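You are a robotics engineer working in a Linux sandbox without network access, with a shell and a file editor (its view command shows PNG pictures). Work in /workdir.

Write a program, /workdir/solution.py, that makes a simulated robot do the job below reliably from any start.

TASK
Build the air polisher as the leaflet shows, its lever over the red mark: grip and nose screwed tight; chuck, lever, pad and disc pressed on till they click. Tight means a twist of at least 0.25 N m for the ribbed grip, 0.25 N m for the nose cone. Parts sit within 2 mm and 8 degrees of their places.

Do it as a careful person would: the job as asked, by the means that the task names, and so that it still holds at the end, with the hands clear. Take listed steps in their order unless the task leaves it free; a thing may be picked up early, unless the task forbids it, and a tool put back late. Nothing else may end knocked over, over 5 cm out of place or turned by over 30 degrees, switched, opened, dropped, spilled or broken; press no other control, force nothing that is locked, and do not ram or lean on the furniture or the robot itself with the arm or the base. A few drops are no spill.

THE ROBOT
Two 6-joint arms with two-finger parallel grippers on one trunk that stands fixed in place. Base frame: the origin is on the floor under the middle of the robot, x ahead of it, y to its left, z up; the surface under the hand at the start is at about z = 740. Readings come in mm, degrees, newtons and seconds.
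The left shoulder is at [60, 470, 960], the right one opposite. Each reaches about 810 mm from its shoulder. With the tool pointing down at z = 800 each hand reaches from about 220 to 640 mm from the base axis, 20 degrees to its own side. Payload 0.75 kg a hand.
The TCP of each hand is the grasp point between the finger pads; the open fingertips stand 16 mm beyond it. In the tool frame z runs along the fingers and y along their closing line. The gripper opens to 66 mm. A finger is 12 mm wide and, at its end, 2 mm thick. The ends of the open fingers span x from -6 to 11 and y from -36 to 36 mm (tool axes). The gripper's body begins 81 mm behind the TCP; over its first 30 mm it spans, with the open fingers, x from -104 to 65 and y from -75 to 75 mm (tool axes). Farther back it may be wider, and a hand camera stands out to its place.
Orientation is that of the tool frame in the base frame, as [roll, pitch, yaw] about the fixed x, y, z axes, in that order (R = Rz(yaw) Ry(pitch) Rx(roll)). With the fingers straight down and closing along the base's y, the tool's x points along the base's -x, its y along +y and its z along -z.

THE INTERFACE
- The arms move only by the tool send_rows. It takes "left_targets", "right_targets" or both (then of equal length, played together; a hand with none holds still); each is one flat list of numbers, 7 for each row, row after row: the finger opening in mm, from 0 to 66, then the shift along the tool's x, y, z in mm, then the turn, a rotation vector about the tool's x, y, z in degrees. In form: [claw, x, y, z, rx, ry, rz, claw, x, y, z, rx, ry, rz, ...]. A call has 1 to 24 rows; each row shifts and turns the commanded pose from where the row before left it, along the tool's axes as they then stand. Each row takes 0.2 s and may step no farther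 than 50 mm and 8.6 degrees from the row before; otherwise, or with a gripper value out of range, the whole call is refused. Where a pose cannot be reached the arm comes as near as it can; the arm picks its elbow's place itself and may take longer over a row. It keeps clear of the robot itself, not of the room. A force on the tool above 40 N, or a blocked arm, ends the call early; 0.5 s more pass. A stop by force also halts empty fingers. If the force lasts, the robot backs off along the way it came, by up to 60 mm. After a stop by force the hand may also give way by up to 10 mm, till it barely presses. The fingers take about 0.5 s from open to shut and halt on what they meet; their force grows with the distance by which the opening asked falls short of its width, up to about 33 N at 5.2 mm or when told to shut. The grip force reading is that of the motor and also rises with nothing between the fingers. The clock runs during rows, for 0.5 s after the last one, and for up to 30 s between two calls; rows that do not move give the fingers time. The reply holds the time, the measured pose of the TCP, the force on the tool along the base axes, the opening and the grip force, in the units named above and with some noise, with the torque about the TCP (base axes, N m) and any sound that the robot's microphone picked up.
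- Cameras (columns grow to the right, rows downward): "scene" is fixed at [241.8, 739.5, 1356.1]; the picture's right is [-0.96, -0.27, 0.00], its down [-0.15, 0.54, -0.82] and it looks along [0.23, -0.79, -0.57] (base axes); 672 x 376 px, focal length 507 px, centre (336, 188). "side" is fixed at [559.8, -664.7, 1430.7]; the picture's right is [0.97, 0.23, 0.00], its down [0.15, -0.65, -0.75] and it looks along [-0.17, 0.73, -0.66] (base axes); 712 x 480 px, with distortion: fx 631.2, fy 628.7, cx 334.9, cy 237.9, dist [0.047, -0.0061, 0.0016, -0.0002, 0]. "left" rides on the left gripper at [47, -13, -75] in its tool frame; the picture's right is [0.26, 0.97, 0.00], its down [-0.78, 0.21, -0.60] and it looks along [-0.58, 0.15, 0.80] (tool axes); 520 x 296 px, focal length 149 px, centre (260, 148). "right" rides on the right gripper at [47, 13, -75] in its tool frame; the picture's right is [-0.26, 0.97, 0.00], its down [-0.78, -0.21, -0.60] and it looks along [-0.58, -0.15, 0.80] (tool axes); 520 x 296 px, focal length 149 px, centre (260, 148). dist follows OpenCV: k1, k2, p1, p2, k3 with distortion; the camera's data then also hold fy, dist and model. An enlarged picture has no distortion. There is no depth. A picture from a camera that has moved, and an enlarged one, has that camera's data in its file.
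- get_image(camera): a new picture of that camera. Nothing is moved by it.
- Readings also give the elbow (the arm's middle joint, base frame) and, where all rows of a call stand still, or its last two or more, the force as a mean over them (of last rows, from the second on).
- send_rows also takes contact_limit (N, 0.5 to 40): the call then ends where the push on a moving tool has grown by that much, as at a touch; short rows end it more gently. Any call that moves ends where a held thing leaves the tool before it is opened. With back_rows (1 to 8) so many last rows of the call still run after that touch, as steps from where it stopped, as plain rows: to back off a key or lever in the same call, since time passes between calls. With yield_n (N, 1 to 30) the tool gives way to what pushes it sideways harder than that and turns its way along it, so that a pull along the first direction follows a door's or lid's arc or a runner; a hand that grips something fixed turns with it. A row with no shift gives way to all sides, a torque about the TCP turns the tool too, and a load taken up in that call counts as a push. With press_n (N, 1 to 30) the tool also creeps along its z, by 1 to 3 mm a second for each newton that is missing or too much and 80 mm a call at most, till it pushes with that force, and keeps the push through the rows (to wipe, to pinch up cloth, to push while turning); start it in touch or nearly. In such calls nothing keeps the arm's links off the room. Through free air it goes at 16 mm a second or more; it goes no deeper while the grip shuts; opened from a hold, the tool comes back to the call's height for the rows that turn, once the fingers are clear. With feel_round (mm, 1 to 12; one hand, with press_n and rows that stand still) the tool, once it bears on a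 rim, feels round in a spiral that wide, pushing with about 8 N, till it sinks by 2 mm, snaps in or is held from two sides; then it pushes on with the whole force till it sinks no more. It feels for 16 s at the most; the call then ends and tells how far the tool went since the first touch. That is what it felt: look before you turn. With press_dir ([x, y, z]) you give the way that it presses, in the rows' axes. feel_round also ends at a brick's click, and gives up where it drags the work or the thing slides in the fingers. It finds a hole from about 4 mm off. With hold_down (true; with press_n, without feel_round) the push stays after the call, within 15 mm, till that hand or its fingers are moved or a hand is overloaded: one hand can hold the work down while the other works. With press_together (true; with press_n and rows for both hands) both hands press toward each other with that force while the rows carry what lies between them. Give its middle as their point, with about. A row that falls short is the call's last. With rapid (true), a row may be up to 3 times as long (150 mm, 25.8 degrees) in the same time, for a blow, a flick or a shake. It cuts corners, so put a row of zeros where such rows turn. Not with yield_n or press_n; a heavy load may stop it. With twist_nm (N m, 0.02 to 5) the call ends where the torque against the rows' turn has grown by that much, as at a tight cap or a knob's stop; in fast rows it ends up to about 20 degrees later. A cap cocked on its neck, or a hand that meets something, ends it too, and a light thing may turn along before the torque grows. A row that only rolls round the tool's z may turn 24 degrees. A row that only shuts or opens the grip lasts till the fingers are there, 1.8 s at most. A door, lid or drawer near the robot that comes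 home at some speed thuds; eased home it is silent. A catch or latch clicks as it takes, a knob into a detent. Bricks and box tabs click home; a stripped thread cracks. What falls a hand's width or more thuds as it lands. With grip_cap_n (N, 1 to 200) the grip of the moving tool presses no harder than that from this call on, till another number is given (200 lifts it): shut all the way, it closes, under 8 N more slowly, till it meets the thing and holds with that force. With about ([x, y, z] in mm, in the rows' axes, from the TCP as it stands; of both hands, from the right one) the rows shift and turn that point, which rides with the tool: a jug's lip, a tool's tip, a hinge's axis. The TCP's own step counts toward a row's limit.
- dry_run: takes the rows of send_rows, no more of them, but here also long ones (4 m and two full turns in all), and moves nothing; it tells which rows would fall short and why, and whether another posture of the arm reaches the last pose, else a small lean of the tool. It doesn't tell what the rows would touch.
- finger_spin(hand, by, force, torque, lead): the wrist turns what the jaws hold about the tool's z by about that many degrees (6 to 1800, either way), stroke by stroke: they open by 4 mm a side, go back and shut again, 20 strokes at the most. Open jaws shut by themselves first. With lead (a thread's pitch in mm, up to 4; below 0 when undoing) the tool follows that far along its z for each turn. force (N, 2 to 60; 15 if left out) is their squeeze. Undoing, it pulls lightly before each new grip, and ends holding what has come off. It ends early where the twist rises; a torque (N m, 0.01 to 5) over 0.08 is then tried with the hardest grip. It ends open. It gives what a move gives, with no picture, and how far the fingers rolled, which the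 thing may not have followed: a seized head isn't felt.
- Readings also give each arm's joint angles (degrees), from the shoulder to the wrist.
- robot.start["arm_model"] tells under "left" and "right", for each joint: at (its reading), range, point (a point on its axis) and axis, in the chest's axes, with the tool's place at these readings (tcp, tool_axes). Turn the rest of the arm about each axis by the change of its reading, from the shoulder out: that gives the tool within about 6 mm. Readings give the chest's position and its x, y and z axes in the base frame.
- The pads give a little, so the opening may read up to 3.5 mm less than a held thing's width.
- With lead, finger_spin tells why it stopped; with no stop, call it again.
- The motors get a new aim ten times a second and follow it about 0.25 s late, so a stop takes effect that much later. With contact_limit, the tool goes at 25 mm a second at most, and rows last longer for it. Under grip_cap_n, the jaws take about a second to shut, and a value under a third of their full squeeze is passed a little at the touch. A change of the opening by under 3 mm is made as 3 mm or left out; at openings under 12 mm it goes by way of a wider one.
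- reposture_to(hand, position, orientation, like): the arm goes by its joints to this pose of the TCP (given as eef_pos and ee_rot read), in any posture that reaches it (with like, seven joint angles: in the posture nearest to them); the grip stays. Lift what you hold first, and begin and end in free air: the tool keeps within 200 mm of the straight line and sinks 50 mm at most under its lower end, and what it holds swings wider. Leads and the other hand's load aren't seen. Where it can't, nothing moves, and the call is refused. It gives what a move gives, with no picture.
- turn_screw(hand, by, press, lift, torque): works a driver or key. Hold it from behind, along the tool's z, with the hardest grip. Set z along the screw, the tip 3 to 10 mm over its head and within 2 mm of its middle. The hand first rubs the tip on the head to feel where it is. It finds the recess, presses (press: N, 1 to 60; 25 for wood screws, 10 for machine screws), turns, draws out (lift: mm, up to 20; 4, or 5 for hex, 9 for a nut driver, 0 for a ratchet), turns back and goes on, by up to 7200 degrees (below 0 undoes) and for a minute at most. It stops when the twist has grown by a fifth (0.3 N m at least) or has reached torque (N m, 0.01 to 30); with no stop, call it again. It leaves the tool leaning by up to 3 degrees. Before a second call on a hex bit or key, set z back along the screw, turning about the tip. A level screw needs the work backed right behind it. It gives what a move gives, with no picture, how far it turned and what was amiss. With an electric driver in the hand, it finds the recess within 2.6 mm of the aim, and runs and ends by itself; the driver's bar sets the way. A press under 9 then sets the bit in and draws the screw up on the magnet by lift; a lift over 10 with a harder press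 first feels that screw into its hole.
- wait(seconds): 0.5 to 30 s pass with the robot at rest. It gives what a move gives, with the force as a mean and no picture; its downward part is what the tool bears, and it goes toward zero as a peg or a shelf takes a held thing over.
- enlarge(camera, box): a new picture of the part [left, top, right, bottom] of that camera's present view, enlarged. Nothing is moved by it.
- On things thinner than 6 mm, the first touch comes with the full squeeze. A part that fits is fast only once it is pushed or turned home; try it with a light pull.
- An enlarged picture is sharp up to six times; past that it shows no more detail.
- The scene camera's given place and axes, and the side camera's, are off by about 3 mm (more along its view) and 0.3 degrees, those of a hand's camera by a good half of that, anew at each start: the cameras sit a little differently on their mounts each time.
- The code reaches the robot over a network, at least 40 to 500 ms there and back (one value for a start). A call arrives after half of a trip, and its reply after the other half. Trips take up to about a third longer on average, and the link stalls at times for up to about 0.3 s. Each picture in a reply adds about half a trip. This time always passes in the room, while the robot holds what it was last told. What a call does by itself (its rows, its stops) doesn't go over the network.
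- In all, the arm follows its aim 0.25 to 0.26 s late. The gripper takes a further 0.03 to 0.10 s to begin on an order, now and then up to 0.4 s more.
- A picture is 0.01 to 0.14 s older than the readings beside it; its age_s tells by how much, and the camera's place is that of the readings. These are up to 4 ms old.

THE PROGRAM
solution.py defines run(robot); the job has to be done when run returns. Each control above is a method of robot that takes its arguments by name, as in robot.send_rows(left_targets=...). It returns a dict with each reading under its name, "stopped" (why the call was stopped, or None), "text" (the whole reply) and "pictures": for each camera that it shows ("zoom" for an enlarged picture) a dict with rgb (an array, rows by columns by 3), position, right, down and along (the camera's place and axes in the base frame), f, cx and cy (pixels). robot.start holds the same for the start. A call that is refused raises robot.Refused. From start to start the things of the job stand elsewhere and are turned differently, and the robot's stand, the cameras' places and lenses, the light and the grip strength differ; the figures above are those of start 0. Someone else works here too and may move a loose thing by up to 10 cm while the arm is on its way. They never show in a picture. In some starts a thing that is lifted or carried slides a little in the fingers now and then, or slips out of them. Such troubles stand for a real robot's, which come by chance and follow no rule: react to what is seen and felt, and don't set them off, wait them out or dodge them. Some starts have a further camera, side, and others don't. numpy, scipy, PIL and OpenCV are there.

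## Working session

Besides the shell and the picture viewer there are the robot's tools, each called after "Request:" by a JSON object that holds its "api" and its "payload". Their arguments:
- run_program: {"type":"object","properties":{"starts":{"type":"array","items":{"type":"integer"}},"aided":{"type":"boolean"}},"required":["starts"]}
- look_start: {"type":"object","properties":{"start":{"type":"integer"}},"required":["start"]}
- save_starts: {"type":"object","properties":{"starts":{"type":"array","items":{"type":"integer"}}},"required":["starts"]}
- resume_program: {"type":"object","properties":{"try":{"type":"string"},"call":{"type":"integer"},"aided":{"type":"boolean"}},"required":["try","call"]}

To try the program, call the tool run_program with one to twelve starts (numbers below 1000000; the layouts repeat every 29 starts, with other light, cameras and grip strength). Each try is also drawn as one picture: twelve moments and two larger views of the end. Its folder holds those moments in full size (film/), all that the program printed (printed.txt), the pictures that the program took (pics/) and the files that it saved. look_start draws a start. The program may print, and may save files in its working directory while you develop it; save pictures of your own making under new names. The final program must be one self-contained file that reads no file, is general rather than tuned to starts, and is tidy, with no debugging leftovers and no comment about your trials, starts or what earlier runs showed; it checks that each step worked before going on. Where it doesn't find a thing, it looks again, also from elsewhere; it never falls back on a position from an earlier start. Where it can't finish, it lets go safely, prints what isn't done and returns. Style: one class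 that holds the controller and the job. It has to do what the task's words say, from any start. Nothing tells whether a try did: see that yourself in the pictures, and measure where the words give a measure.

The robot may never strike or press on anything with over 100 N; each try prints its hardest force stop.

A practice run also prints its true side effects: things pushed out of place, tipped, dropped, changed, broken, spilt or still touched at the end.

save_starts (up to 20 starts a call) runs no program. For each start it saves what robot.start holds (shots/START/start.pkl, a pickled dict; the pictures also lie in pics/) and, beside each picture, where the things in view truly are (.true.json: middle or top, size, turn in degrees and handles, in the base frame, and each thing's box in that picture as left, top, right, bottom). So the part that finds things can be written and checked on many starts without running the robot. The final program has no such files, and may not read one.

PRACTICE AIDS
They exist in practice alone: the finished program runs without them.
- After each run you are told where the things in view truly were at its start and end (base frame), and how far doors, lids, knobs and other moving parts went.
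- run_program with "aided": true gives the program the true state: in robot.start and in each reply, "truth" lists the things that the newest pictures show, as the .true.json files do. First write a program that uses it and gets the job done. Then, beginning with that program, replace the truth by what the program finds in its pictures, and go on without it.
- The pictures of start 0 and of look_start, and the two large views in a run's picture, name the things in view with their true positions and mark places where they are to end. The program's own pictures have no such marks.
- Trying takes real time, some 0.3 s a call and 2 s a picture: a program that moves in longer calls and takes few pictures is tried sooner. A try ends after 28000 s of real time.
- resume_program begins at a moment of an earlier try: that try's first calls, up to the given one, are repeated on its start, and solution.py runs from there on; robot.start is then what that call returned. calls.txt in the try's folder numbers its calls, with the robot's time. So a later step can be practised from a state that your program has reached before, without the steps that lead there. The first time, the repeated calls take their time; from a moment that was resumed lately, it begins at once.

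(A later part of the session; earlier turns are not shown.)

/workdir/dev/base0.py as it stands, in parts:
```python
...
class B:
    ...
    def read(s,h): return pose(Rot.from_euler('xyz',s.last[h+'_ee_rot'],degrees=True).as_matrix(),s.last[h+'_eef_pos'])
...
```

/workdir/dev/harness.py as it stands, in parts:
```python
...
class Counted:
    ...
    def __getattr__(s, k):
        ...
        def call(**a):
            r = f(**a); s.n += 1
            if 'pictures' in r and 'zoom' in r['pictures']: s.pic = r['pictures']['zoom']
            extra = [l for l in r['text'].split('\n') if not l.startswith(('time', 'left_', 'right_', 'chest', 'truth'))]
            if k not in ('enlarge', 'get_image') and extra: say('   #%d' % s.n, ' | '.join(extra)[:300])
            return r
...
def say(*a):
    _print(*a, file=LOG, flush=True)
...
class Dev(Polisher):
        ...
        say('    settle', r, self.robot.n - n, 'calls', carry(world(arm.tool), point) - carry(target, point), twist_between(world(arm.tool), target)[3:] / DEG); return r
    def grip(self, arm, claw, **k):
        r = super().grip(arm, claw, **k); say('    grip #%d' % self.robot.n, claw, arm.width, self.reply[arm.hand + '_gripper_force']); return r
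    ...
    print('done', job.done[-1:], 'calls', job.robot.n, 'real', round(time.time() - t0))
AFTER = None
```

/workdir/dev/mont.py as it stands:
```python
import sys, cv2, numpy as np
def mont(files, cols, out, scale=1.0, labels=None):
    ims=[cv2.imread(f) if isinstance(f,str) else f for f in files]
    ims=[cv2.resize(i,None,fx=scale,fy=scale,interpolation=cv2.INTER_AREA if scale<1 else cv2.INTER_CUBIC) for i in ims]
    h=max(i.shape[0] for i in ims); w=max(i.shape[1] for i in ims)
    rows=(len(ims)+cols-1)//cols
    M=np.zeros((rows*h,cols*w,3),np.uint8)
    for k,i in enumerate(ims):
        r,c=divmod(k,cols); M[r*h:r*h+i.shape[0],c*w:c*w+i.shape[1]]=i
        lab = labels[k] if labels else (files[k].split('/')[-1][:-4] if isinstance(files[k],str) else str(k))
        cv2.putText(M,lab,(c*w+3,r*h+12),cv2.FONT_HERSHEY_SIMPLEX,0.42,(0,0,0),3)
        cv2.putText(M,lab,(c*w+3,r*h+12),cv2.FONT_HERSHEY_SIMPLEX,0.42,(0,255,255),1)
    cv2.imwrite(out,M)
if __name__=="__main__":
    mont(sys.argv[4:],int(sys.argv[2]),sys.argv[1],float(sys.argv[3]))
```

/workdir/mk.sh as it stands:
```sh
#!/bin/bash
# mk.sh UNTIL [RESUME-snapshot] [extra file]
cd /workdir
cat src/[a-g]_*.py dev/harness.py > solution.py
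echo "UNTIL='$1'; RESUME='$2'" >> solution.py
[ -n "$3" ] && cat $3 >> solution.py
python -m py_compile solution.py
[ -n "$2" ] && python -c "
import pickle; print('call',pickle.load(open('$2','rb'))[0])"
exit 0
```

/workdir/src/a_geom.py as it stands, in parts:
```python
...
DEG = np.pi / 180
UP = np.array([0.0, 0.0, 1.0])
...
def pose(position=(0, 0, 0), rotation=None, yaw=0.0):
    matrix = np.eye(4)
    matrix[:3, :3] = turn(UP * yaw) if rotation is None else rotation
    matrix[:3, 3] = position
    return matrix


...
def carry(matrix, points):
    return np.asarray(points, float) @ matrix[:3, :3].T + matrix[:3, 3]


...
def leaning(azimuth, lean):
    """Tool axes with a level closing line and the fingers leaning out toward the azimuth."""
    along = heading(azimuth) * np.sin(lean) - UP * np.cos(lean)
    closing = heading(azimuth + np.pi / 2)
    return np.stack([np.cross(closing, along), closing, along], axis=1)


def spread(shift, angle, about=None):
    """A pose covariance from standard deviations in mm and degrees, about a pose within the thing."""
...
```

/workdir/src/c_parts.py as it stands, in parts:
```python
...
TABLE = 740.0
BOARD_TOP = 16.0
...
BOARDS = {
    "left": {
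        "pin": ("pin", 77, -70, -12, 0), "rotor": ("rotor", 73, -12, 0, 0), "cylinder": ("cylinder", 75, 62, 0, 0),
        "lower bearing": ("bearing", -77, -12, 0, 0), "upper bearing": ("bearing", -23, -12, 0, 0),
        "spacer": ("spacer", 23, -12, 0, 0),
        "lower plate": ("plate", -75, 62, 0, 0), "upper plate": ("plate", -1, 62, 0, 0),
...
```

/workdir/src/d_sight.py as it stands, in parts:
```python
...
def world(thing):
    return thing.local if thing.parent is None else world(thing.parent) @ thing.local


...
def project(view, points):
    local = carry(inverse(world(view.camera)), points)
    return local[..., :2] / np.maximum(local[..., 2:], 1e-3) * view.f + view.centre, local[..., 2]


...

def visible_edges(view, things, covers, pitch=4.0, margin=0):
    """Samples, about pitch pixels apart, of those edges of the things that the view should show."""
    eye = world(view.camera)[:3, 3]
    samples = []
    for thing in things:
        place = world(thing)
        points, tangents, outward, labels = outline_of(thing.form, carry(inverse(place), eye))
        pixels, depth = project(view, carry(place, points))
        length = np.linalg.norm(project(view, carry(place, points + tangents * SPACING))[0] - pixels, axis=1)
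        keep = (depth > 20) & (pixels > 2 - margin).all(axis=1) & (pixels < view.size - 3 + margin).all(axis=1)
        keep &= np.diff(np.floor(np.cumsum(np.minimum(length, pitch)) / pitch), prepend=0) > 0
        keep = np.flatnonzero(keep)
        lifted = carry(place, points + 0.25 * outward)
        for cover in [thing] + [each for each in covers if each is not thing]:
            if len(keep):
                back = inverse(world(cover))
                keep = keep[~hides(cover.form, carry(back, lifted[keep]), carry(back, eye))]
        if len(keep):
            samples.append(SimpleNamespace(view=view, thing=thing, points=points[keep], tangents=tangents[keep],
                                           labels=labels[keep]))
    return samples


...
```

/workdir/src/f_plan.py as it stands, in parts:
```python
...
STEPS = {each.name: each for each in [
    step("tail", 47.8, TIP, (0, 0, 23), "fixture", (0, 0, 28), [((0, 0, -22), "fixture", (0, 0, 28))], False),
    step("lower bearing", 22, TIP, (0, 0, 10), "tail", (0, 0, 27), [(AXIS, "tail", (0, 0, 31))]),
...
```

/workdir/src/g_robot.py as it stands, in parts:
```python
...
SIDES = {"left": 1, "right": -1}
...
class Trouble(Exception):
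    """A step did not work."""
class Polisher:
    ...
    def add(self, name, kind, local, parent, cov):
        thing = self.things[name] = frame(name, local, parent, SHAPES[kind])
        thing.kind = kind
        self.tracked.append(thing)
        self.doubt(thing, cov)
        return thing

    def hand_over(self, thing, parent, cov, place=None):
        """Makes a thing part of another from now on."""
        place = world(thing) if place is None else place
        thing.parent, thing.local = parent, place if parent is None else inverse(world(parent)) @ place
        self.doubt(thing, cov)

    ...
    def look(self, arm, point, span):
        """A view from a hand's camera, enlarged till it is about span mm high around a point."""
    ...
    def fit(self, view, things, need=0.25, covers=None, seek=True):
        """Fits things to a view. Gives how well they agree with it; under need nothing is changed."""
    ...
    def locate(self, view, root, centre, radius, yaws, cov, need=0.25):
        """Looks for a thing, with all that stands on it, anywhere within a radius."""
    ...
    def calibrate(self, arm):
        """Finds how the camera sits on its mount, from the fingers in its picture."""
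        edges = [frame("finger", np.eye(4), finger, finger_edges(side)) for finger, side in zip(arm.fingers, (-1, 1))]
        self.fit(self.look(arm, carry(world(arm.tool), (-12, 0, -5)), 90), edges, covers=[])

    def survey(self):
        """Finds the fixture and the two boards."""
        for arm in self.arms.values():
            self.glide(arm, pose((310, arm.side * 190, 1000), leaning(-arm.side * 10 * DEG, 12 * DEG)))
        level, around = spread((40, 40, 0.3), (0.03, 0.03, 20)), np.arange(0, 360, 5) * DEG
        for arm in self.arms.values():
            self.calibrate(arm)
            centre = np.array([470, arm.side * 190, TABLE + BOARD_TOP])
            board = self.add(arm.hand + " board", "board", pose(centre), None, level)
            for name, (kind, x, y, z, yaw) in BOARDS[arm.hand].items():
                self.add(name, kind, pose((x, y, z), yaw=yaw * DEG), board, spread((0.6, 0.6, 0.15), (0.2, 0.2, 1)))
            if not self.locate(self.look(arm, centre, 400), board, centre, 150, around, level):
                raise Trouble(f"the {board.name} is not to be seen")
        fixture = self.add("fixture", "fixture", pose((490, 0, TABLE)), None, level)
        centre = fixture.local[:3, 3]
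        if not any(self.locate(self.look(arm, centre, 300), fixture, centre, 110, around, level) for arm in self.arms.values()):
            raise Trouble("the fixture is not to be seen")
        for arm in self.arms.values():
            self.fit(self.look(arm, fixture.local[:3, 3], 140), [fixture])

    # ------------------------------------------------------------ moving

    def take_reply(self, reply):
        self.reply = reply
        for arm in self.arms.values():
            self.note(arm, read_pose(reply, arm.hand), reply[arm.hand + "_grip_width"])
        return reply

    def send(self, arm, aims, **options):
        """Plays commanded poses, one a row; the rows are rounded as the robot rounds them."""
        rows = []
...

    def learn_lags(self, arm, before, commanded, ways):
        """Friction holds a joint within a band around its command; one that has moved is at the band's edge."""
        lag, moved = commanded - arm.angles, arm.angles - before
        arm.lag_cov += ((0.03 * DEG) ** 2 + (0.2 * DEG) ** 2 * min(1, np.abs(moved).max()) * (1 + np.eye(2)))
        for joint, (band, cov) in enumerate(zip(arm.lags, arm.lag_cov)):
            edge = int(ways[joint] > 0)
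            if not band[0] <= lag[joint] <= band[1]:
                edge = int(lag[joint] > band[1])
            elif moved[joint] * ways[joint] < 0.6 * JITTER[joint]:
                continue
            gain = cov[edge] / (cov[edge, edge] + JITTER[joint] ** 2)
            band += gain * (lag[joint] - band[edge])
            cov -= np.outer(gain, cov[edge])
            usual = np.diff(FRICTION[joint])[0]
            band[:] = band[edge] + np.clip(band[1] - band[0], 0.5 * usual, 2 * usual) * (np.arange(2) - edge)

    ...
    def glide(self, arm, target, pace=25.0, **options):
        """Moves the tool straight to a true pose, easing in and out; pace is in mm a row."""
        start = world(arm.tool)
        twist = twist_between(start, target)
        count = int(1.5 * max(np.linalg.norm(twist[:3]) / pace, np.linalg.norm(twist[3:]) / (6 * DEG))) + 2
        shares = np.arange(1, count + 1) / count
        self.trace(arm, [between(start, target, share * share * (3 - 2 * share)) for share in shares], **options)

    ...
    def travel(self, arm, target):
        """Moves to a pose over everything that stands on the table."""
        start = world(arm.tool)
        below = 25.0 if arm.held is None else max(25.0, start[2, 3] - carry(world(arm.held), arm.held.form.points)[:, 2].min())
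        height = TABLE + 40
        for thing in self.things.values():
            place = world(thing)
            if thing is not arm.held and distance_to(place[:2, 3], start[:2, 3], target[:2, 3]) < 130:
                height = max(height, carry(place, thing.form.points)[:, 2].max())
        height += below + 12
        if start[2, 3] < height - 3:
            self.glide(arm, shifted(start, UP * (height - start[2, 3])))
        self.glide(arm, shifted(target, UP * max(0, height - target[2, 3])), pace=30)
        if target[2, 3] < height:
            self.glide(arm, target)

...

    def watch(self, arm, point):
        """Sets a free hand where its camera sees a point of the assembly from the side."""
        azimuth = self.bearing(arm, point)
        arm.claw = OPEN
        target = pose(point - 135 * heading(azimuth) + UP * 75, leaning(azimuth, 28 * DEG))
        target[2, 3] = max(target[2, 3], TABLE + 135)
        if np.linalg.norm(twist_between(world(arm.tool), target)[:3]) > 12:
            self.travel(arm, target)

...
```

```bash
cd /workdir; cat runs/010_start0/log.txt
```

```text
== survey at call 0, time 0, real 0
   #1 left joints allow a turn about the tool's z of: [220.0, -130.0]
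   #2 right joints allow a turn about the tool's z of: [130.0, -220.0]
      fit #3 ['left'] finger,finger n=278 0.70
      fit #4 ['left'] left board+12 n=570 0.51
      fit #5 ['right'] finger,finger n=289 0.63
      fit #6 ['right'] right board+8 n=651 0.41
      fit #7 ['left'] fixture n=60 0.40
      fit #8 ['left'] fixture n=90 0.27
      fit #9 ['right'] fixture n=82 0.55
   offsets [-0.68 -0.69  0.13  0.66 -0.5  -0.59] [ 0.3  -0.54  0.99 -3.02  0.62 -1.69] base [ 0.06 -0.23  0.03] [-0.01 -0.32 -0.01]
   left board [461.44 184.04 755.99] -4.4
   right board [ 405.95 -192.08  755.99] -2.7
   fixture [488.03  -1.32 740.01] -179.4
   tail [ 346.09 -124.06  766.99] -2.6
   rotor [533.2  166.35 755.98] -4.4
== tail at call 9, time 4, real 13
FAILED in tail py", line 1133, in <lambda>
    return [("survey", self.survey)] + [(name, lambda name=name: self.mount(name)) for name in STEPS]
                                                                 ~~~~~~~~~~^^^^^^
  File "solution.py", line 1128, in mount
    arm, yaw = self.fetch(plan)
               ~~~~~~~~~~^^^^^^
  File "solution.py", line 1042, in fetch
    arm, grasp, yaw = self.choose_grasp(plan)
                      ~~~~~~~~~~~~~~~~~^^^^^^
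  File "solution.py", line 1030, in choose_grasp
    raise Trouble(f"the {plan.name} is out of reach")
<run_path>.Trouble: the tail is out of reach

done ['survey'] calls 9 real 13
```

```bash
cd /workdir; cat > ov.sh <<'EOF'
#!/bin/bash
# ov.sh RUN scale cols n1 n2 ...
d=$(ls -d /workdir/runs/$1*/ | head -1); s=$2; c=$3; shift 3
python /workdir/dev/mont.py /workdir/dev/m1.png $c $s $(for n in "$@"; do printf "$d/ov/%04d.jpg " $n; done)
EOF
chmod +x ov.sh; ./ov.sh 010 0.9 2 4 6 7 8 9 3
```

```text
(no output)
```

View /workdir/dev/m1.png

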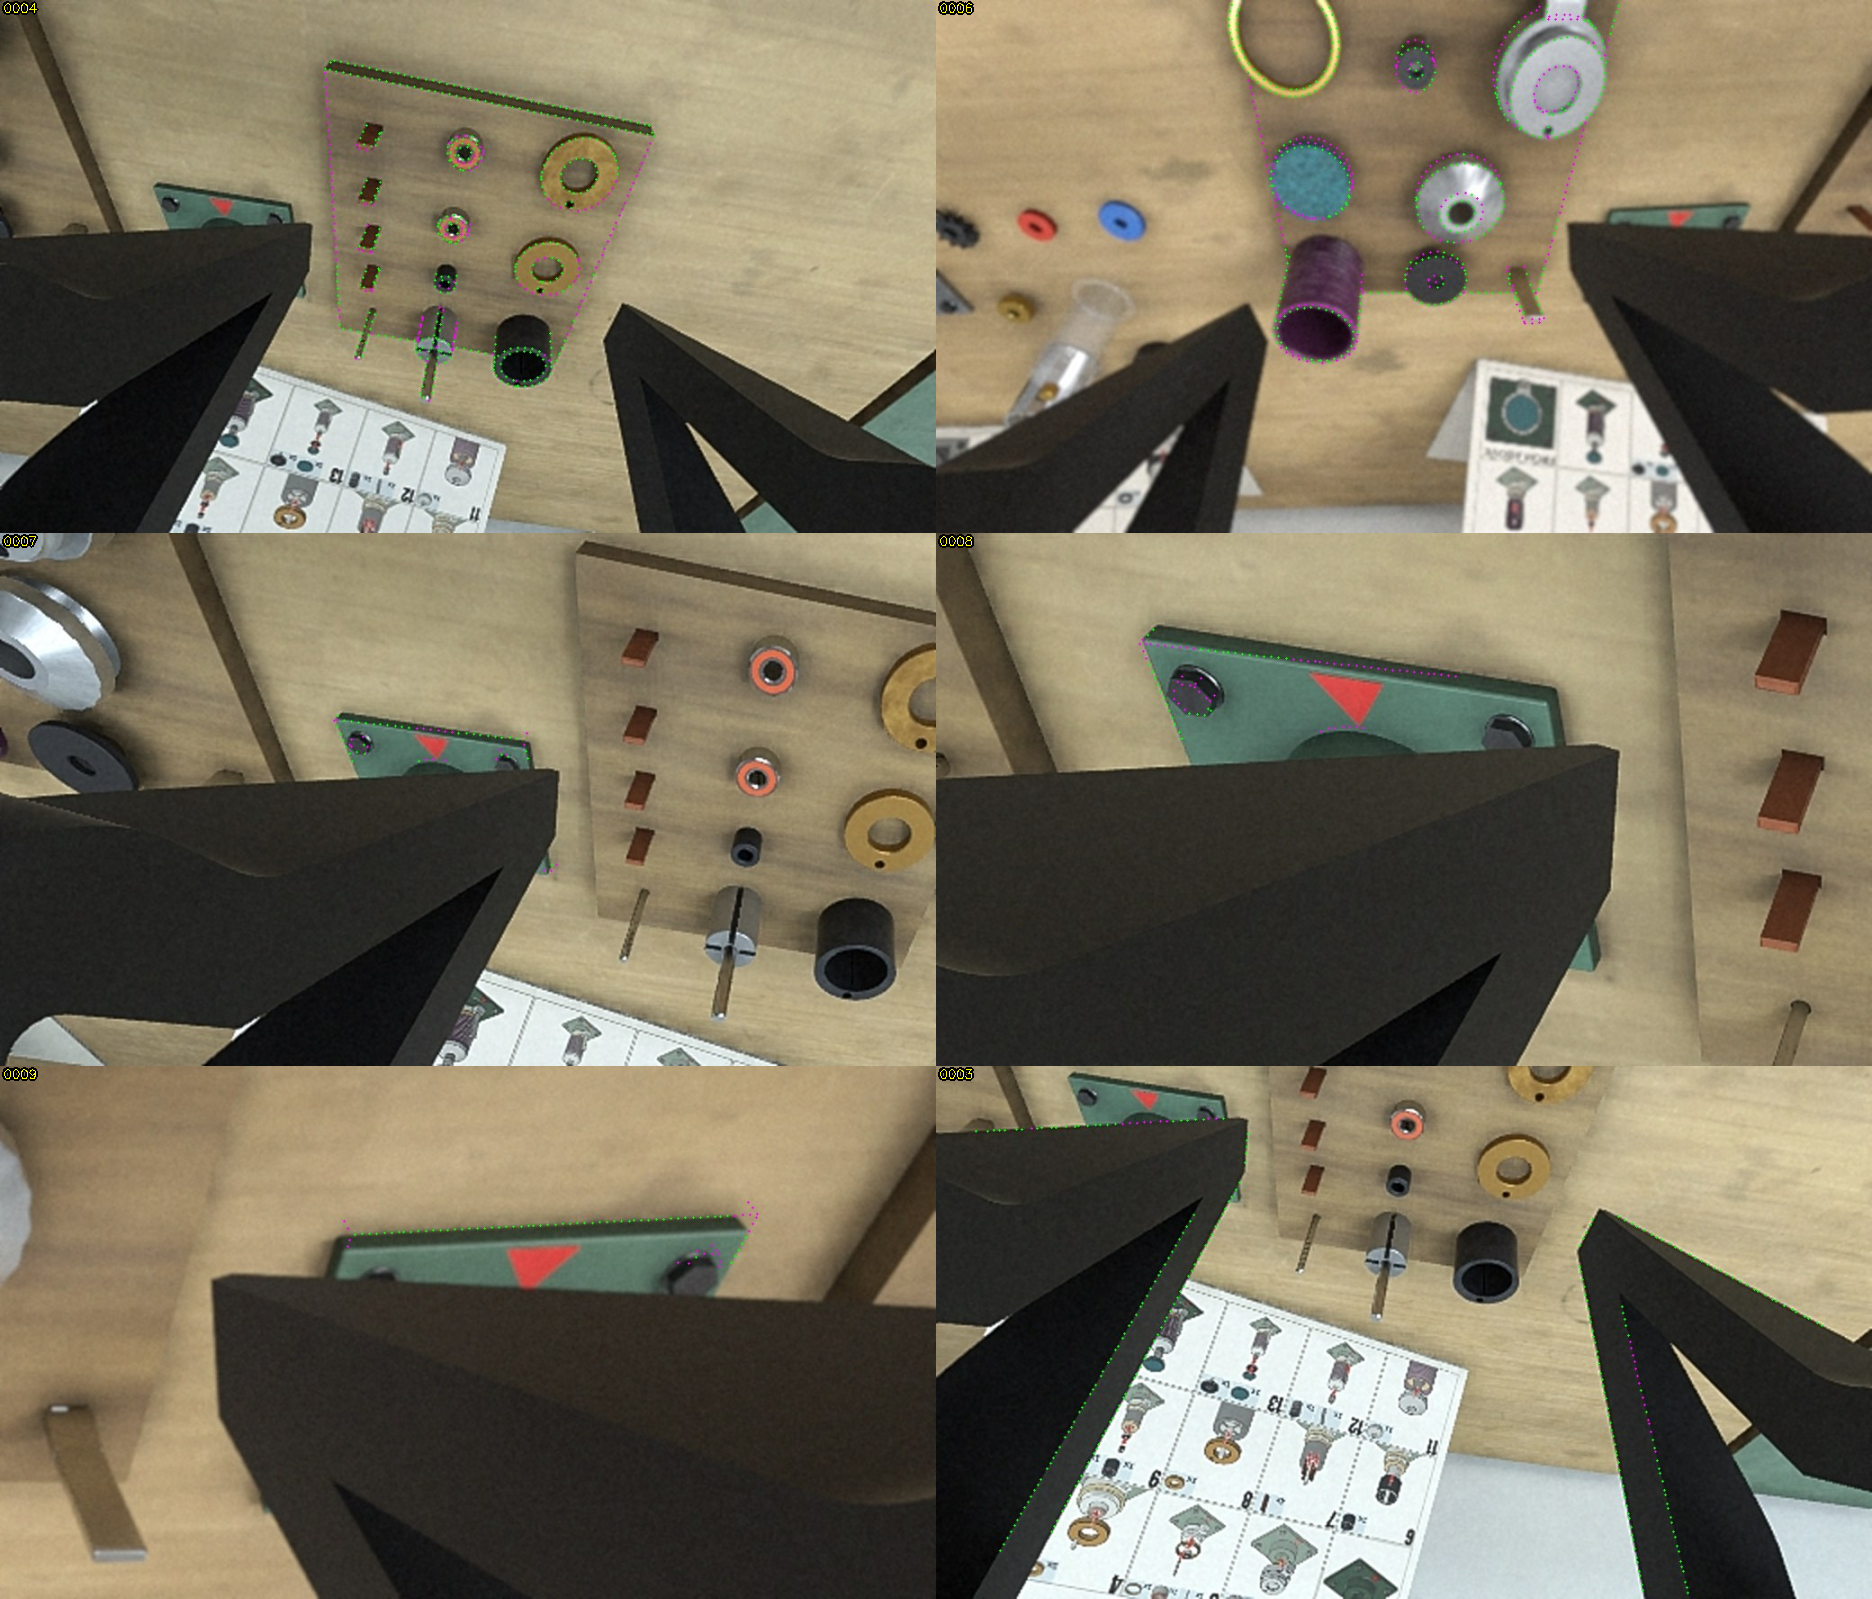

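```bash
cd /workdir; python - <<'EOF'
s=open('src/g_robot.py').read()
i=s.index("    def survey(self):"); j=s.index("    # ------------------------------------------------------------ moving")
s=s[:i]+'''    def survey(self):
        """Finds the two boards and the fixture between them."""
        level, around = spread((40, 40, 0.3), (0.03, 0.03, 20)), np.arange(0, 360, 5) * DEG
        for arm in self.arms.values():
            self.glide(arm, pose((300, arm.side * 210, 980), leaning(-arm.side * 10 * DEG, 25 * DEG)))
            self.calibrate(arm)
            centre = np.array([450, arm.side * 190, TABLE + BOARD_TOP])
            board = self.add(arm.hand + " board", "board", pose(centre), None, level)
            for name, (kind, x, y, z, yaw) in BOARDS[arm.hand].items():
                self.add(name, kind, pose((x, y, z), yaw=yaw * DEG), board, spread((0.6, 0.6, 0.15), (0.2, 0.2, 1)))
            if not self.locate(self.look(arm, centre - (30, 0, 0), 400), board, centre, 150, around, level):
                raise Trouble(f"the {board.name} is not to be seen")
        centre = np.mean([self.things[hand + " board"].local[:3, 3] for hand in SIDES], axis=0) + (30, 0, -BOARD_TOP)
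        fixture = self.add("fixture", "fixture", pose(centre), None, level)
        for arm in self.arms.values():
            self.watch(arm, centre + UP * 90, 150)
        for arm in self.arms.values():
            view = self.look(arm, centre, 260)
            if self.locate(view, fixture, centre, 120, around, level):
                break
        else:
            raise Trouble("the fixture is not to be seen")
        ends = [colour_at(view, carry(world(fixture), (x, 0, 8))) @ (1, -1, 0) for x in (-37, 37)]
        if ends[1] > ends[0]:
            self.hand_over(fixture, None, level, world(fixture) @ pose(yaw=np.pi))
            self.fit(view, [fixture], seek=False)
        for arm in self.arms.values():
            self.fit(self.look(arm, fixture.local[:3, 3], 200), [*self.things.values()])

'''+s[j:]
s=s.replace("def watch(self, arm, point):","def watch(self, arm, point, back=135):").replace("point - 135 * heading","point - back * heading")
s=s.replace('''            if thing is not arm.held and distance_to''','''            if thing is not arm.held and distance_to''')
open('src/g_robot.py','w').write(s)
s=open('src/d_sight.py').read()
s=s.replace('''def visible_edges(''','''def colour_at(view, point):
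    """The mean colour around a point, as shares of red, green and blue."""
    patch = cv2.getRectSubPix(np.float32(view.rgb), (3, 3), tuple(project(view, point)[0])).mean(axis=(0, 1))
    return patch / (patch.sum() + 1)


def visible_edges(''',1)
open('src/d_sight.py','w').write(s)
s=open('dev/harness.py').read()
s=s.replace("'chest', 'truth')","'chest', 'truth', 'left joints', 'right joints')")
open('dev/harness.py','w').write(s)
EOF
./mk.sh tail
```

```text
(no output)
```

Request:
{"api": "run_program", "payload": {"starts": [0]}}

```text
start 0: the program ran to its end; ended at 71 s after 56 calls; force stops 0; side effects: none; picture: runs/011_start0/film.png
truly, at the start (base frame, mm): tail head middle [341.0, -118.0, 771.0], turned -94.0 degrees; exhaust ring middle [328.0, -257.0, 760.0], turned -94.0 degrees; locating pin middle [533.0, 113.0, 779.0], turned -92.0 degrees; ball bearing middle [381.0, 175.0, 762.0], turned -92.0 degrees; end plate middle [385.0, 249.0, 760.0], turned -92.0 degrees; ball bearing middle [434.0, 174.0, 762.0], turned -92.0 degrees; end plate middle [459.0, 247.0, 760.0], turned -92.0 degrees; motor cylinder middle [535.0, 245.0, 776.0], turned -92.0 degrees; rotor middle [530.0, 171.0, 796.0], turned -92.0 degrees; vane middle [379.0, 117.0, 765.0], turned -92.0 degrees; vane middle [415.0, 116.0, 765.0], turned -92.0 degrees; vane middle [451.0, 115.0, 765.0], turned -92.0 degrees; vane middle [487.0, 114.0, 765.0], turned -92.0 degrees; shaft spacer middle [480.0, 172.0, 764.0], turned -92.0 degrees; ribbed grip middle [480.0, -263.0, 794.0], turned -94.0 degrees; nose cone middle [422.0, -163.0, 771.0], turned -94.0 degrees
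truly, at the end (base frame, mm): tail head middle [488.0, 0.0, 776.0], turned -90.0 degrees; exhaust ring middle [328.0, -258.0, 760.0], turned -93.0 degrees; locating pin middle [533.0, 113.0, 779.0], turned -92.0 degrees; ball bearing middle [381.0, 175.0, 762.0], turned -92.0 degrees; end plate middle [385.0, 249.0, 760.0], turned -92.0 degrees; ball bearing middle [434.0, 174.0, 762.0], turned -92.0 degrees; end plate middle [459.0, 247.0, 760.0], turned -92.0 degrees; motor cylinder middle [535.0, 245.0, 776.0], turned -92.0 degrees; rotor middle [530.0, 171.0, 796.0], turned -92.0 degrees; vane middle [379.0, 117.0, 765.0], turned -92.0 degrees; vane middle [415.0, 116.0, 765.0], turned -92.0 degrees; vane middle [451.0, 115.0, 765.0], turned -92.0 degrees; vane middle [487.0, 114.0, 765.0], turned -92.0 degrees; shaft spacer middle [480.0, 172.0, 764.0], turned -92.0 degrees; ribbed grip middle [480.0, -263.0, 794.0], turned -93.0 degrees; nose cone middle [422.0, -163.0, 771.0], turned -93.0 degrees
done ['tail'] calls 56 real 70
```

```bash
cd /workdir; cat runs/011_start0/log.txt
```

```text
== survey at call 0, time 0, real 0
      fit #2 ['left'] finger,finger n=279 0.79
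      fit #3 ['left'] left board+12 n=474 0.50
      fit #5 ['right'] finger,finger n=289 0.70
      fit #6 ['right'] right board+8 n=553 0.38
      fit #9 ['left'] fixture n=191 0.57
      fit #9 ['left'] fixture n=204 0.57
      fit #10 ['left'] left board+8 n=697 0.52
      fit #11 ['right'] left board+10 n=838 0.46
   offsets [ 0.34  0.75 -1.06  0.44 -0.8   2.03] [ 0.14 -0.    0.1  -3.08  1.8  -0.48] base [-0.1   0.11  0.2 ] [ 0.13 -0.19 -0.23]
   left board [462.75 177.43 756.18] -2.6
   right board [ 406.23 -196.55  755.94] -4.2
   fixture [497.26  -8.69 739.92] -0.7
   tail [ 348.4  -126.72  766.96] -4.1
   rotor [534.77 162.17 756.18] -2.6
== tail at call 11, time 15, real 16
      fit #14 ['right'] right board+6 n=449 0.38
      fit #14 ['right'] tail n=265 0.47
      fit #16 ['right'] right board+4 n=273 0.38
      fit #16 ['right'] tail n=442 0.48
    settle True 2 calls [-0.29 -0.22 -0.08] [-0.06 -0.61  0.08]
    settle True 1 calls [-0.08 -0.27 -0.56] [-0.24 -0.8  -0.11]
    grip #20 0.0 47.1 33.4
      fit #26 ['left'] fixture n=394 0.46
      fit #26 ['left'] tail n=245 0.40
      fit #27 ['right'] fixture n=239 0.29
      fit #27 ['right'] tail n=375 0.39
      fit #29 ['left'] fixture n=411 0.42
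      fit #29 ['left'] tail n=339 0.43
      fit #30 ['right'] fixture n=278 0.21 REJECTED
      fit #30 ['right'] tail n=494 0.40
    settle False 8 calls [-0.28 -0.81 -3.49] [ 0.26  0.24 -0.1 ]
      fit #39 ['left'] fixture n=398 0.39
      fit #39 ['left'] tail n=316 0.45
      fit #40 ['right'] fixture n=169 0.18 REJECTED
      fit #40 ['right'] tail n=501 0.45
    settle True 6 calls [ 0.06 -0.01  0.09] [0.15 0.5  0.08]
  aligned [ 0.06 -0.01  1.59]
  entered [-0.01  0.08 -1.41] [-7.6, -8.8, 0.0]
      fit #48 ['left'] fixture n=408 0.37
      fit #48 ['left'] tail n=316 0.45
      fit #49 ['right'] fixture n=230 0.22 REJECTED
      fit #49 ['right'] tail n=491 0.46
  seen [ 0.65  0.87 -2.8 ]
  down [0.47 1.39 4.6 ] [-1.8, -1.6, 10.6]
    grip #52 61.8 62.1 0.0
    grip #54 66.0 66.0 0.0
      fit #55 ['left'] tail,fixture n=784 0.43
      fit #56 ['right'] tail,fixture n=806 0.38
  placed [-0.08  0.51  4.41] [-0.28 -0.13 -0.08]
   offsets [ 0.56  0.56 -0.74  0.18 -0.98  2.57] [ 0.29  0.09  0.04 -3.24  1.89 -0.33] base [-0.19  0.03  0.2 ] [ 0.95 -0.42 -1.05]
done ['tail'] calls 56 real 70
```

```bash
cd /workdir; ./ov.sh 011 0.9 2 16 26 29 30 55 56
```

```text
(no output)
```

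View /workdir/dev/m1.png

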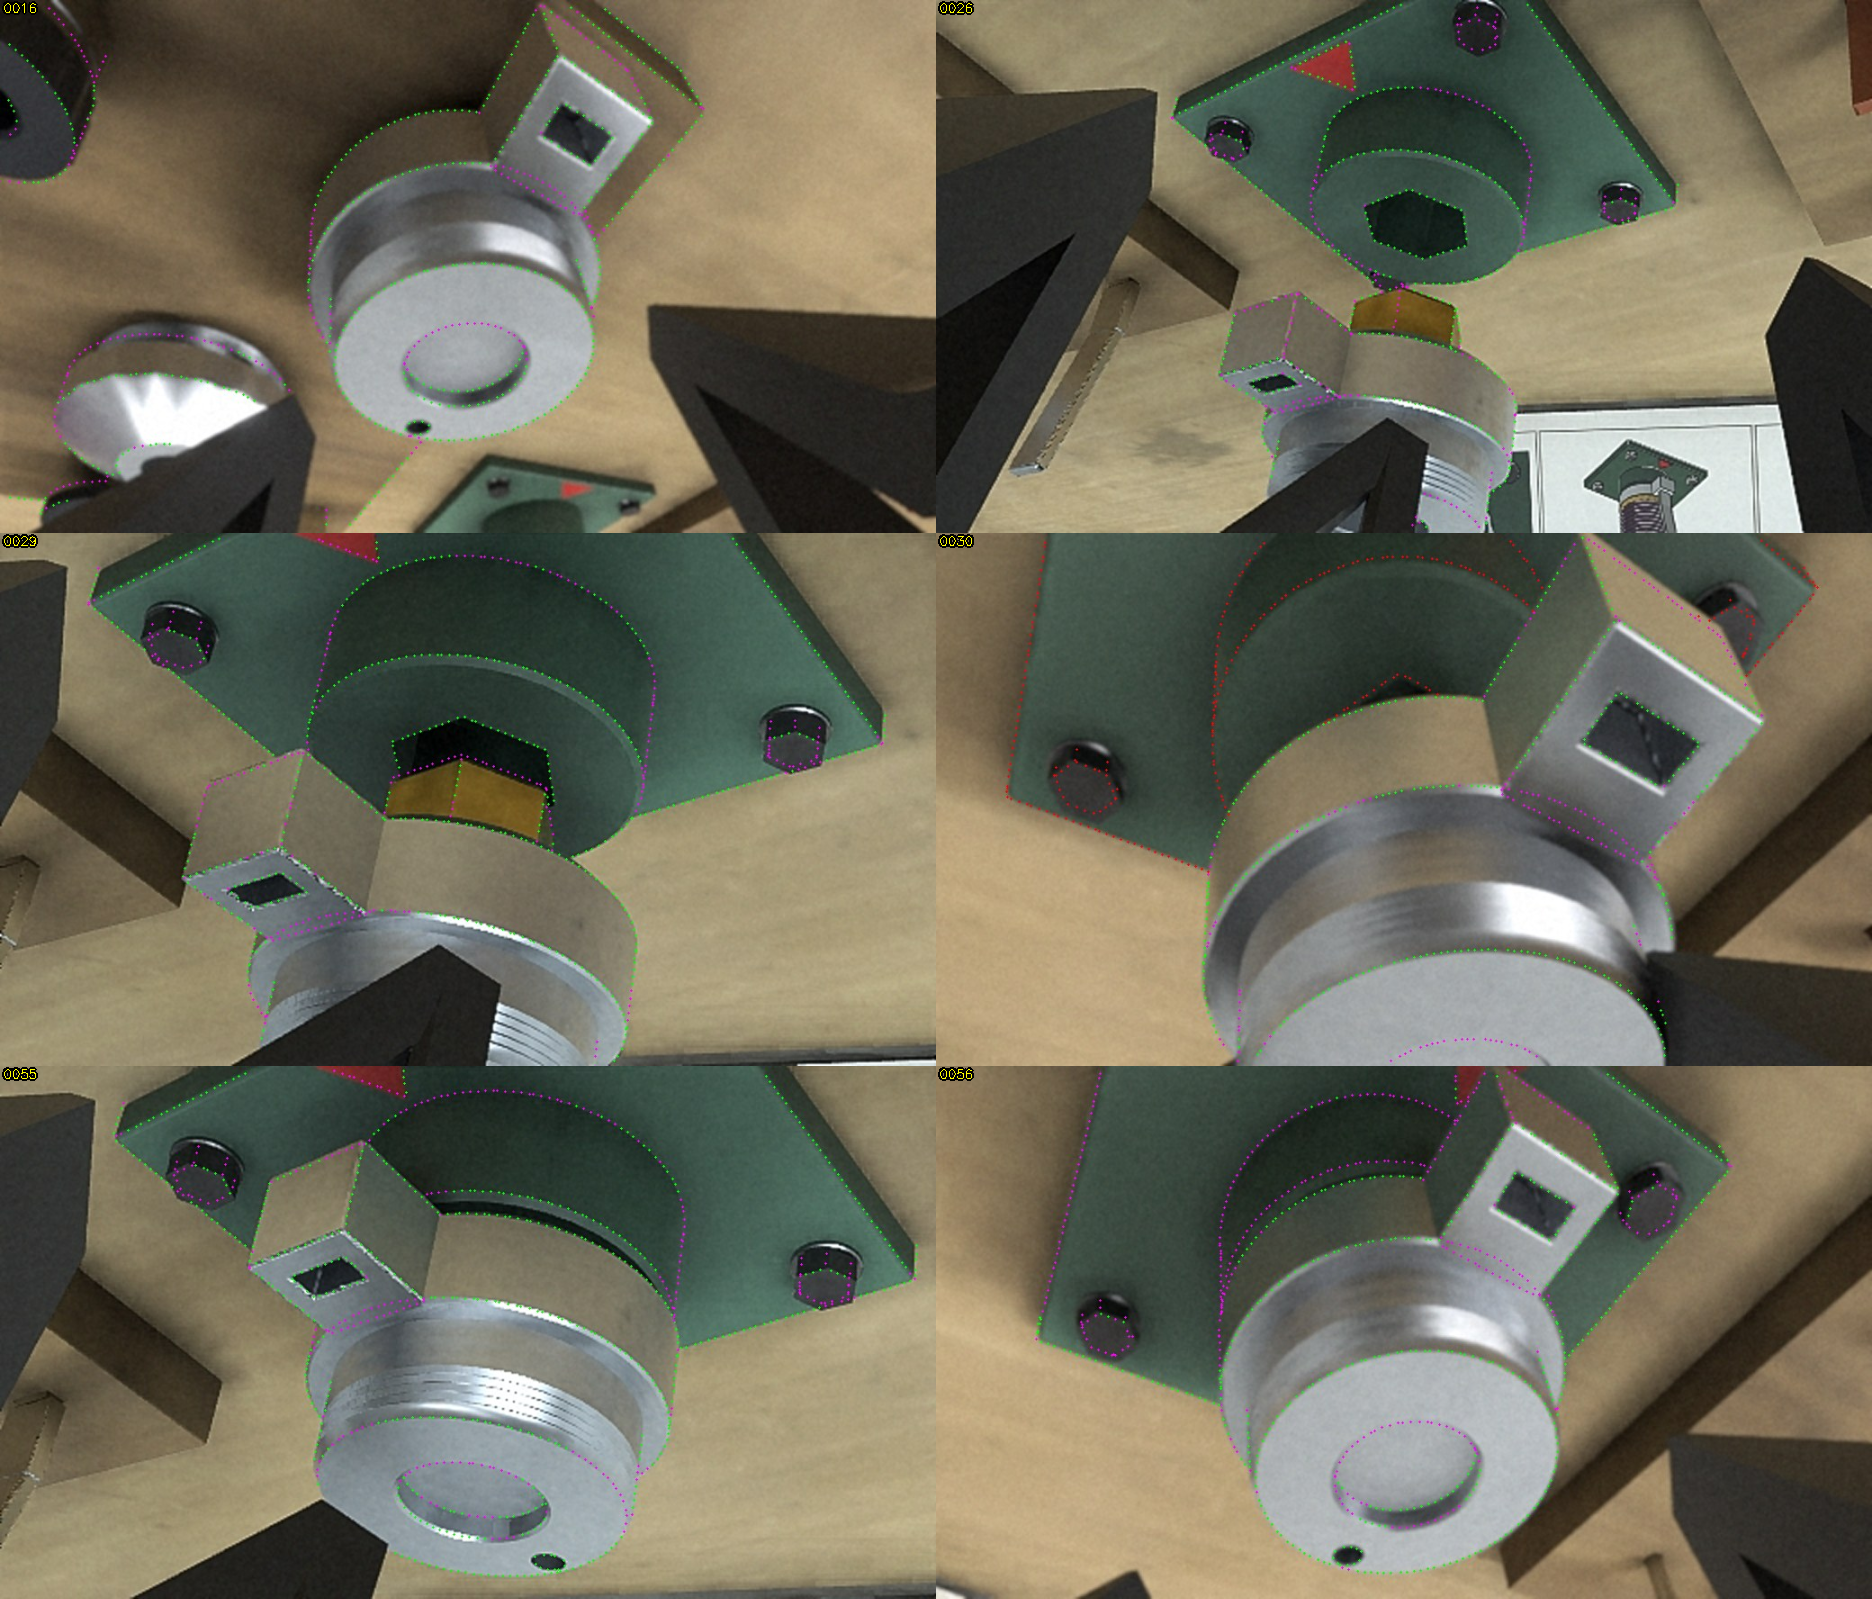

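```bash
cd /workdir; python - <<'EOF'
s=open('dev/harness.py').read()
s=s.replace('''    def grip(self''','''    def learn_lags(self, arm, before, commanded, ways):
        want = commanded - arm.lags.mean(1) - ways * np.diff(arm.lags)[:, 0] / 2
        super().learn_lags(arm, before, commanded, ways)
        if LAGS: say('        #%d' % self.robot.n, arm.hand[0], 'want', (want - before) / DEG, 'miss', (arm.angles - want) / DEG, 'lo', arm.lags[:, 0] / DEG, 'hi', arm.lags[:, 1] / DEG)
    def grip(self''').replace("AFTER = None","AFTER = None; LAGS = True")
open('dev/harness.py','w').write(s)
s=open('src/f_plan.py').read()
s=s.replace('"fixture", (0, 0, 28), [','"fixture", (0, 0, 32), [')
open('src/f_plan.py','w').write(s)
EOF
./mk.sh cylinder /workdir/runs/011_start0/snap_tail.pkl
```

```text
call 56
```

Request:
{"api": "resume_program", "payload": {"try": "011_start0", "call": 56}}

```text
start 0: the program ran to its end; ended at 399 s after 263 calls; force stops 0; side effects: dg cylinder is still touched; picture: runs/012_start0/film.png
truly, at the start (base frame, mm): tail head middle [341.0, -118.0, 771.0], turned -94.0 degrees; exhaust ring middle [328.0, -257.0, 760.0], turned -94.0 degrees; locating pin middle [533.0, 113.0, 779.0], turned -92.0 degrees; ball bearing middle [381.0, 175.0, 762.0], turned -92.0 degrees; end plate middle [385.0, 249.0, 760.0], turned -92.0 degrees; ball bearing middle [434.0, 174.0, 762.0], turned -92.0 degrees; end plate middle [459.0, 247.0, 760.0], turned -92.0 degrees; motor cylinder middle [535.0, 245.0, 776.0], turned -92.0 degrees; rotor middle [530.0, 171.0, 796.0], turned -92.0 degrees; vane middle [379.0, 117.0, 765.0], turned -92.0 degrees; vane middle [415.0, 116.0, 765.0], turned -92.0 degrees; vane middle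 [451.0, 115.0, 765.0], turned -92.0 degrees; vane middle [487.0, 114.0, 765.0], turned -92.0 degrees; shaft spacer middle [480.0, 172.0, 764.0], turned -92.0 degrees; ribbed grip middle [480.0, -263.0, 794.0], turned -94.0 degrees; nose cone middle [422.0, -163.0, 771.0], turned -94.0 degrees
truly, at the end (base frame, mm): tail head middle [488.0, 0.0, 776.0], turned -91.0 degrees; exhaust ring middle [496.0, 0.0, 791.0], turned -26.0 degrees; locating pin middle [514.0, 1.0, 824.0], turned -115.0 degrees; ball bearing middle [495.0, 0.0, 805.0], turned -115.0 degrees; end plate middle [495.0, 0.0, 807.0], turned -91.0 degrees; ball bearing middle [434.0, 174.0, 762.0], turned -92.0 degrees; end plate middle [459.0, 247.0, 760.0], turned -92.0 degrees; motor cylinder middle [522.0, 229.0, 776.0], turned -76.0 degrees; rotor middle [531.0, 171.0, 796.0], turned -89.0 degrees; vane middle [379.0, 117.0, 765.0], turned -92.0 degrees; vane middle [415.0, 116.0, 765.0], turned -92.0 degrees; vane middle [451.0, 115.0, 765.0], turned -92.0 degrees; vane middle [487.0, 114.0, 765.0], turned -92.0 degrees; shaft spacer middle [480.0, 172.0, 764.0], turned -92.0 degrees; ribbed grip middle [480.0, -263.0, 794.0], turned -93.0 degrees; nose cone middle [422.0, -163.0, 771.0], turned -93.0 degrees
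FAILED in cylinder k (most recent call last):
  File "solution.py", line 1206, in run
    stage(); job.done.append(name)
    ~~~~~^^
  File "solution.py", line 1148, in <lambda>
    return [("survey", self.survey)] + [(name, lambda name=name: self.mount(name)) for name in STEPS]
                                                                 ~~~~~~~~~~^^^^^^
  File "solution.py", line 1143, in mount
    arm, yaw = self.fetch(plan)
               ~~~~~~~~~~^^^^^^
  File "solution.py", line 1070, in fetch
    raise Trouble(f"the {plan.name} is not in the jaws")
<run_path>.Trouble: the cylinder is not in the jaws

done ['rotor'] calls 319 real 383
```

```bash
cd /workdir; ls runs | tail -2; grep -v "want\|fit #" runs/012*/log.txt; grep REJ runs/012*/log.txt
```

```text
011_start0
012_start0
== lower bearing at call 56, time 71, real 0
    settle True 3 calls [ 0.05 -0.03  0.07] [-0.23 -0.27 -0.12]
    settle True 2 calls [0.38 0.08 0.11] [-0.18 -0.28 -0.21]
    grip #67 0.0 19.6 33.6
    settle False 8 calls [-0.41 -0.2  -3.42] [-0.19 -0.51 -0.15]
    settle True 8 calls [-0.02  0.15  0.27] [-0.1  -0.17 -0.07]
  aligned [-0.02  0.15  1.77]
  entered [ 0.65  0.57 -2.92] [1.7, -1.5, 1.1]
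  seen [ 0.31  0.1  -3.11]
  down [ 1.47 -0.69  0.15] [1.3, -0.5, 8.0]
    grip #102 36 36.6 0.2
    grip #104 66.0 66.0 0.0
  placed [ 0.46 -0.22  0.35] [  0.01  -0.09 -26.59]
   offsets [ 0.5   0.11 -0.07  0.09 -1.3   2.67] [ 0.39  0.16 -0.14 -3.19  1.99 -0.4 ] base [-0.   -0.64 -0.05] [ 0.9   0.4  -1.33]
== ring at call 106, time 131, real 60
    settle True 1 calls [-1.   -0.01 -0.11] [-0.46 -0.    0.64]
    settle True 5 calls [-0.27  0.06 -0.09] [-0.76 -0.27 -0.18]
    grip #118 0.0 55.7 33.4
    settle True 2 calls [-0.31  0.   -0.44] [-0.36 -0.25 -0.11]
    settle False 8 calls [ 0.26 -0.17 -0.4 ] [-0.01  0.03  0.01]
  aligned [ 0.26 -0.17  1.1 ]
  entered [ 0.3   0.41 -1.13] [-0.5, 0.4, 4.1]
  seen [ 1.38  0.62 -2.22]
  down [0.35 1.04 2.36] [-0.9, 0.1, 4.0]
    grip #146 66.0 65.5 0.1
    grip #148 66.0 65.5 0.1
  placed [0.47 0.08 0.59] [-0.03  0.09 65.36]
   offsets [ 0.54  0.11 -0.1   0.11 -1.26  2.65] [ 0.31  0.21 -0.15 -3.15  2.1  -0.43] base [ 0.19 -0.87 -0.24] [ 0.96  0.16 -0.94]
== pin at call 150, time 189, real 128
    settle True 1 calls [-0.45  0.45 -1.5 ] [ 0.26 -0.05  0.17]
    settle True 1 calls [-0.06 -0.36 -0.09] [0.2  0.04 0.43]
    grip #158 0.0 3.5 32.7
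    settle True 6 calls [-0.13 -0.36  0.97] [ 0.16 -0.24  0.38]
    settle False 8 calls [ 1.   -0.2  -0.02] [ 0.24 -0.11 -0.13]
  aligned [ 1.   -0.2   1.48]
  entered [ 0.02 -0.04 -5.22] [0.7, -0.7, 1.7]
  seen [-0.13 -0.42 -5.29]
  down [ 0.53 -0.27  0.15] [-1.4, 1.8, 6.3]
    grip #191 19 19.6 0.1
    grip #193 66.0 66.0 0.1
  placed [-0.5  -0.05  0.39] [ -0.41  -2.74 -10.5 ]
   offsets [ 0.54  0.09  0.01  0.05 -1.32  2.73] [ 0.35  0.21 -0.13 -3.16  2.07 -0.43] base [ 0.04 -1.12  0.17] [ 1.01  0.16 -0.91]
== lower plate at call 195, time 242, real 195
    settle True 1 calls [-0.13 -0.45  0.46] [ 0.17 -0.28  0.11]
    settle True 2 calls [-0.48  0.   -0.69] [ 0.23 -0.5   0.19]
    grip #205 0.0 46.7 32.8
    settle False 8 calls [ 1.72 -1.36  3.18] [ 0.42  0.18 -0.15]
    settle True 3 calls [ 0.27  0.07 -0.39] [ 0.34 -0.31  0.27]
  aligned [0.27 0.07 1.11]
  entered [ 0.12 -0.13 -1.95] [2.8, -2.3, 0.1]
  seen [-0.4  -0.92 -2.16]
    settle False 8 calls [1.09 0.43 0.14] [ 0.31 -0.1   0.02]
    settle False 8 calls [-0.43 -0.06 -1.25] [-0.05 -0.06  0.14]
  aligned [-0.43 -0.06  0.25]
  entered [ 0.47 -0.95 -0.42] [-3.6, 4.3, 3.9]
  seen [ 0.3  -1.83 -1.01]
  down [ 2.08 -2.16  6.58] [-6.6, 6.7, 5.0]
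    grip #257 61.8 61.9 0.0
    grip #259 66.0 65.8 0.1
  placed [0.03 0.23 0.48] [-0.05 -0.15 -0.35]
   offsets [ 0.51  0.09 -0.03  0.02 -1.3   2.74] [ 0.33  0.24 -0.21 -3.12  2.1  -0.47] base [-0.15 -1.29  0.23] [ 1.11  0.04 -0.99]
== rotor at call 261, time 324, real 305
    settle True 1 calls [-0.87 -0.09 -0.79] [ 0.04 -0.25  0.05]
    settle True 5 calls [ 0.33  0.31 -0.32] [ 0.49 -0.31 -0.06]
    grip #274 0.0 7.1 32.9
   #277 stopped in row 5 (left hand): the held thing left the tool; the commanded pose is now the measured one
    settle True 5 calls [-0.24 -0.16 -0.57] [ 0.3   0.06 -0.22]
    settle True 8 calls [-0.09 -0.12 -0.26] [ 0.25 -0.11 -0.37]
  aligned [-0.09 -0.12  1.24]
  entered [ 0.29 -0.45 -4.18] [0.0, -0.3, 1.2]
  seen [ 0.25 -0.82 -4.41]
  down [ 0.62  0.97 -0.14] [1.5, -1.1, 2.9]
    grip #305 22 22.1 0.0
    grip #307 66.0 66.0 0.1
  placed [0. 0. 0.] [ 0.12  0.1  -0.13]
   offsets [ 0.53  0.06  0.01 -0.03 -1.28  2.79] [ 0.35  0.24 -0.17 -3.11  2.06 -0.45] base [-0.51 -1.66  0.42] [ 1.22 -0.11 -0.84]
== cylinder at call 309, time 384, real 368
    settle True 2 calls [-0.13 -0.91  0.03] [-0.05 -0.12 -0.  ]
    settle True 1 calls [-0.44 -0.18 -0.19] [ 0.02 -0.31 -0.1 ]
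    grip #319 0.0 10.6 32.8
FAILED in cylinder k (most recent call last):
  File "solution.py", line 1206, in run
    stage(); job.done.append(name)
    ~~~~~^^
  File "solution.py", line 1148, in <lambda>
    return [("survey", self.survey)] + [(name, lambda name=name: self.mount(name)) for name in STEPS]
                                                                 ~~~~~~~~~~^^^^^^
  File "solution.py", line 1143, in mount
    arm, yaw = self.fetch(plan)
               ~~~~~~~~~~^^^^^^
  File "solution.py", line 1070, in fetch
    raise Trouble(f"the {plan.name} is not in the jaws")
<run_path>.Trouble: the cylinder is not in the jaws

done ['rotor'] calls 319 real 383
      fit #143 ['right'] ring n=493 0.21 REJECTED
      fit #280 ['right'] rotor n=250 0.07 REJECTED
      fit #281 ['left'] rotor n=211 0.12 REJECTED
      fit #283 ['right'] rotor n=212 0.10 REJECTED
      fit #284 ['left'] rotor n=253 0.16 REJECTED
      fit #290 ['right'] rotor n=229 0.10 REJECTED
      fit #291 ['left'] rotor n=247 0.18 REJECTED
      fit #301 ['right'] rotor n=277 0.10 REJECTED
      fit #302 ['left'] rotor n=376 0.13 REJECTED
      fit #308 ['right'] pin+4 n=591 0.18 REJECTED
      fit #309 ['left'] pin+5 n=697 0.23 REJECTED
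      fit #313 ['left'] cylinder n=148 0.01 REJECTED
      fit #315 ['left'] left board n=60 0.24 REJECTED
      fit #315 ['left'] cylinder n=289 0.02 REJECTED
```

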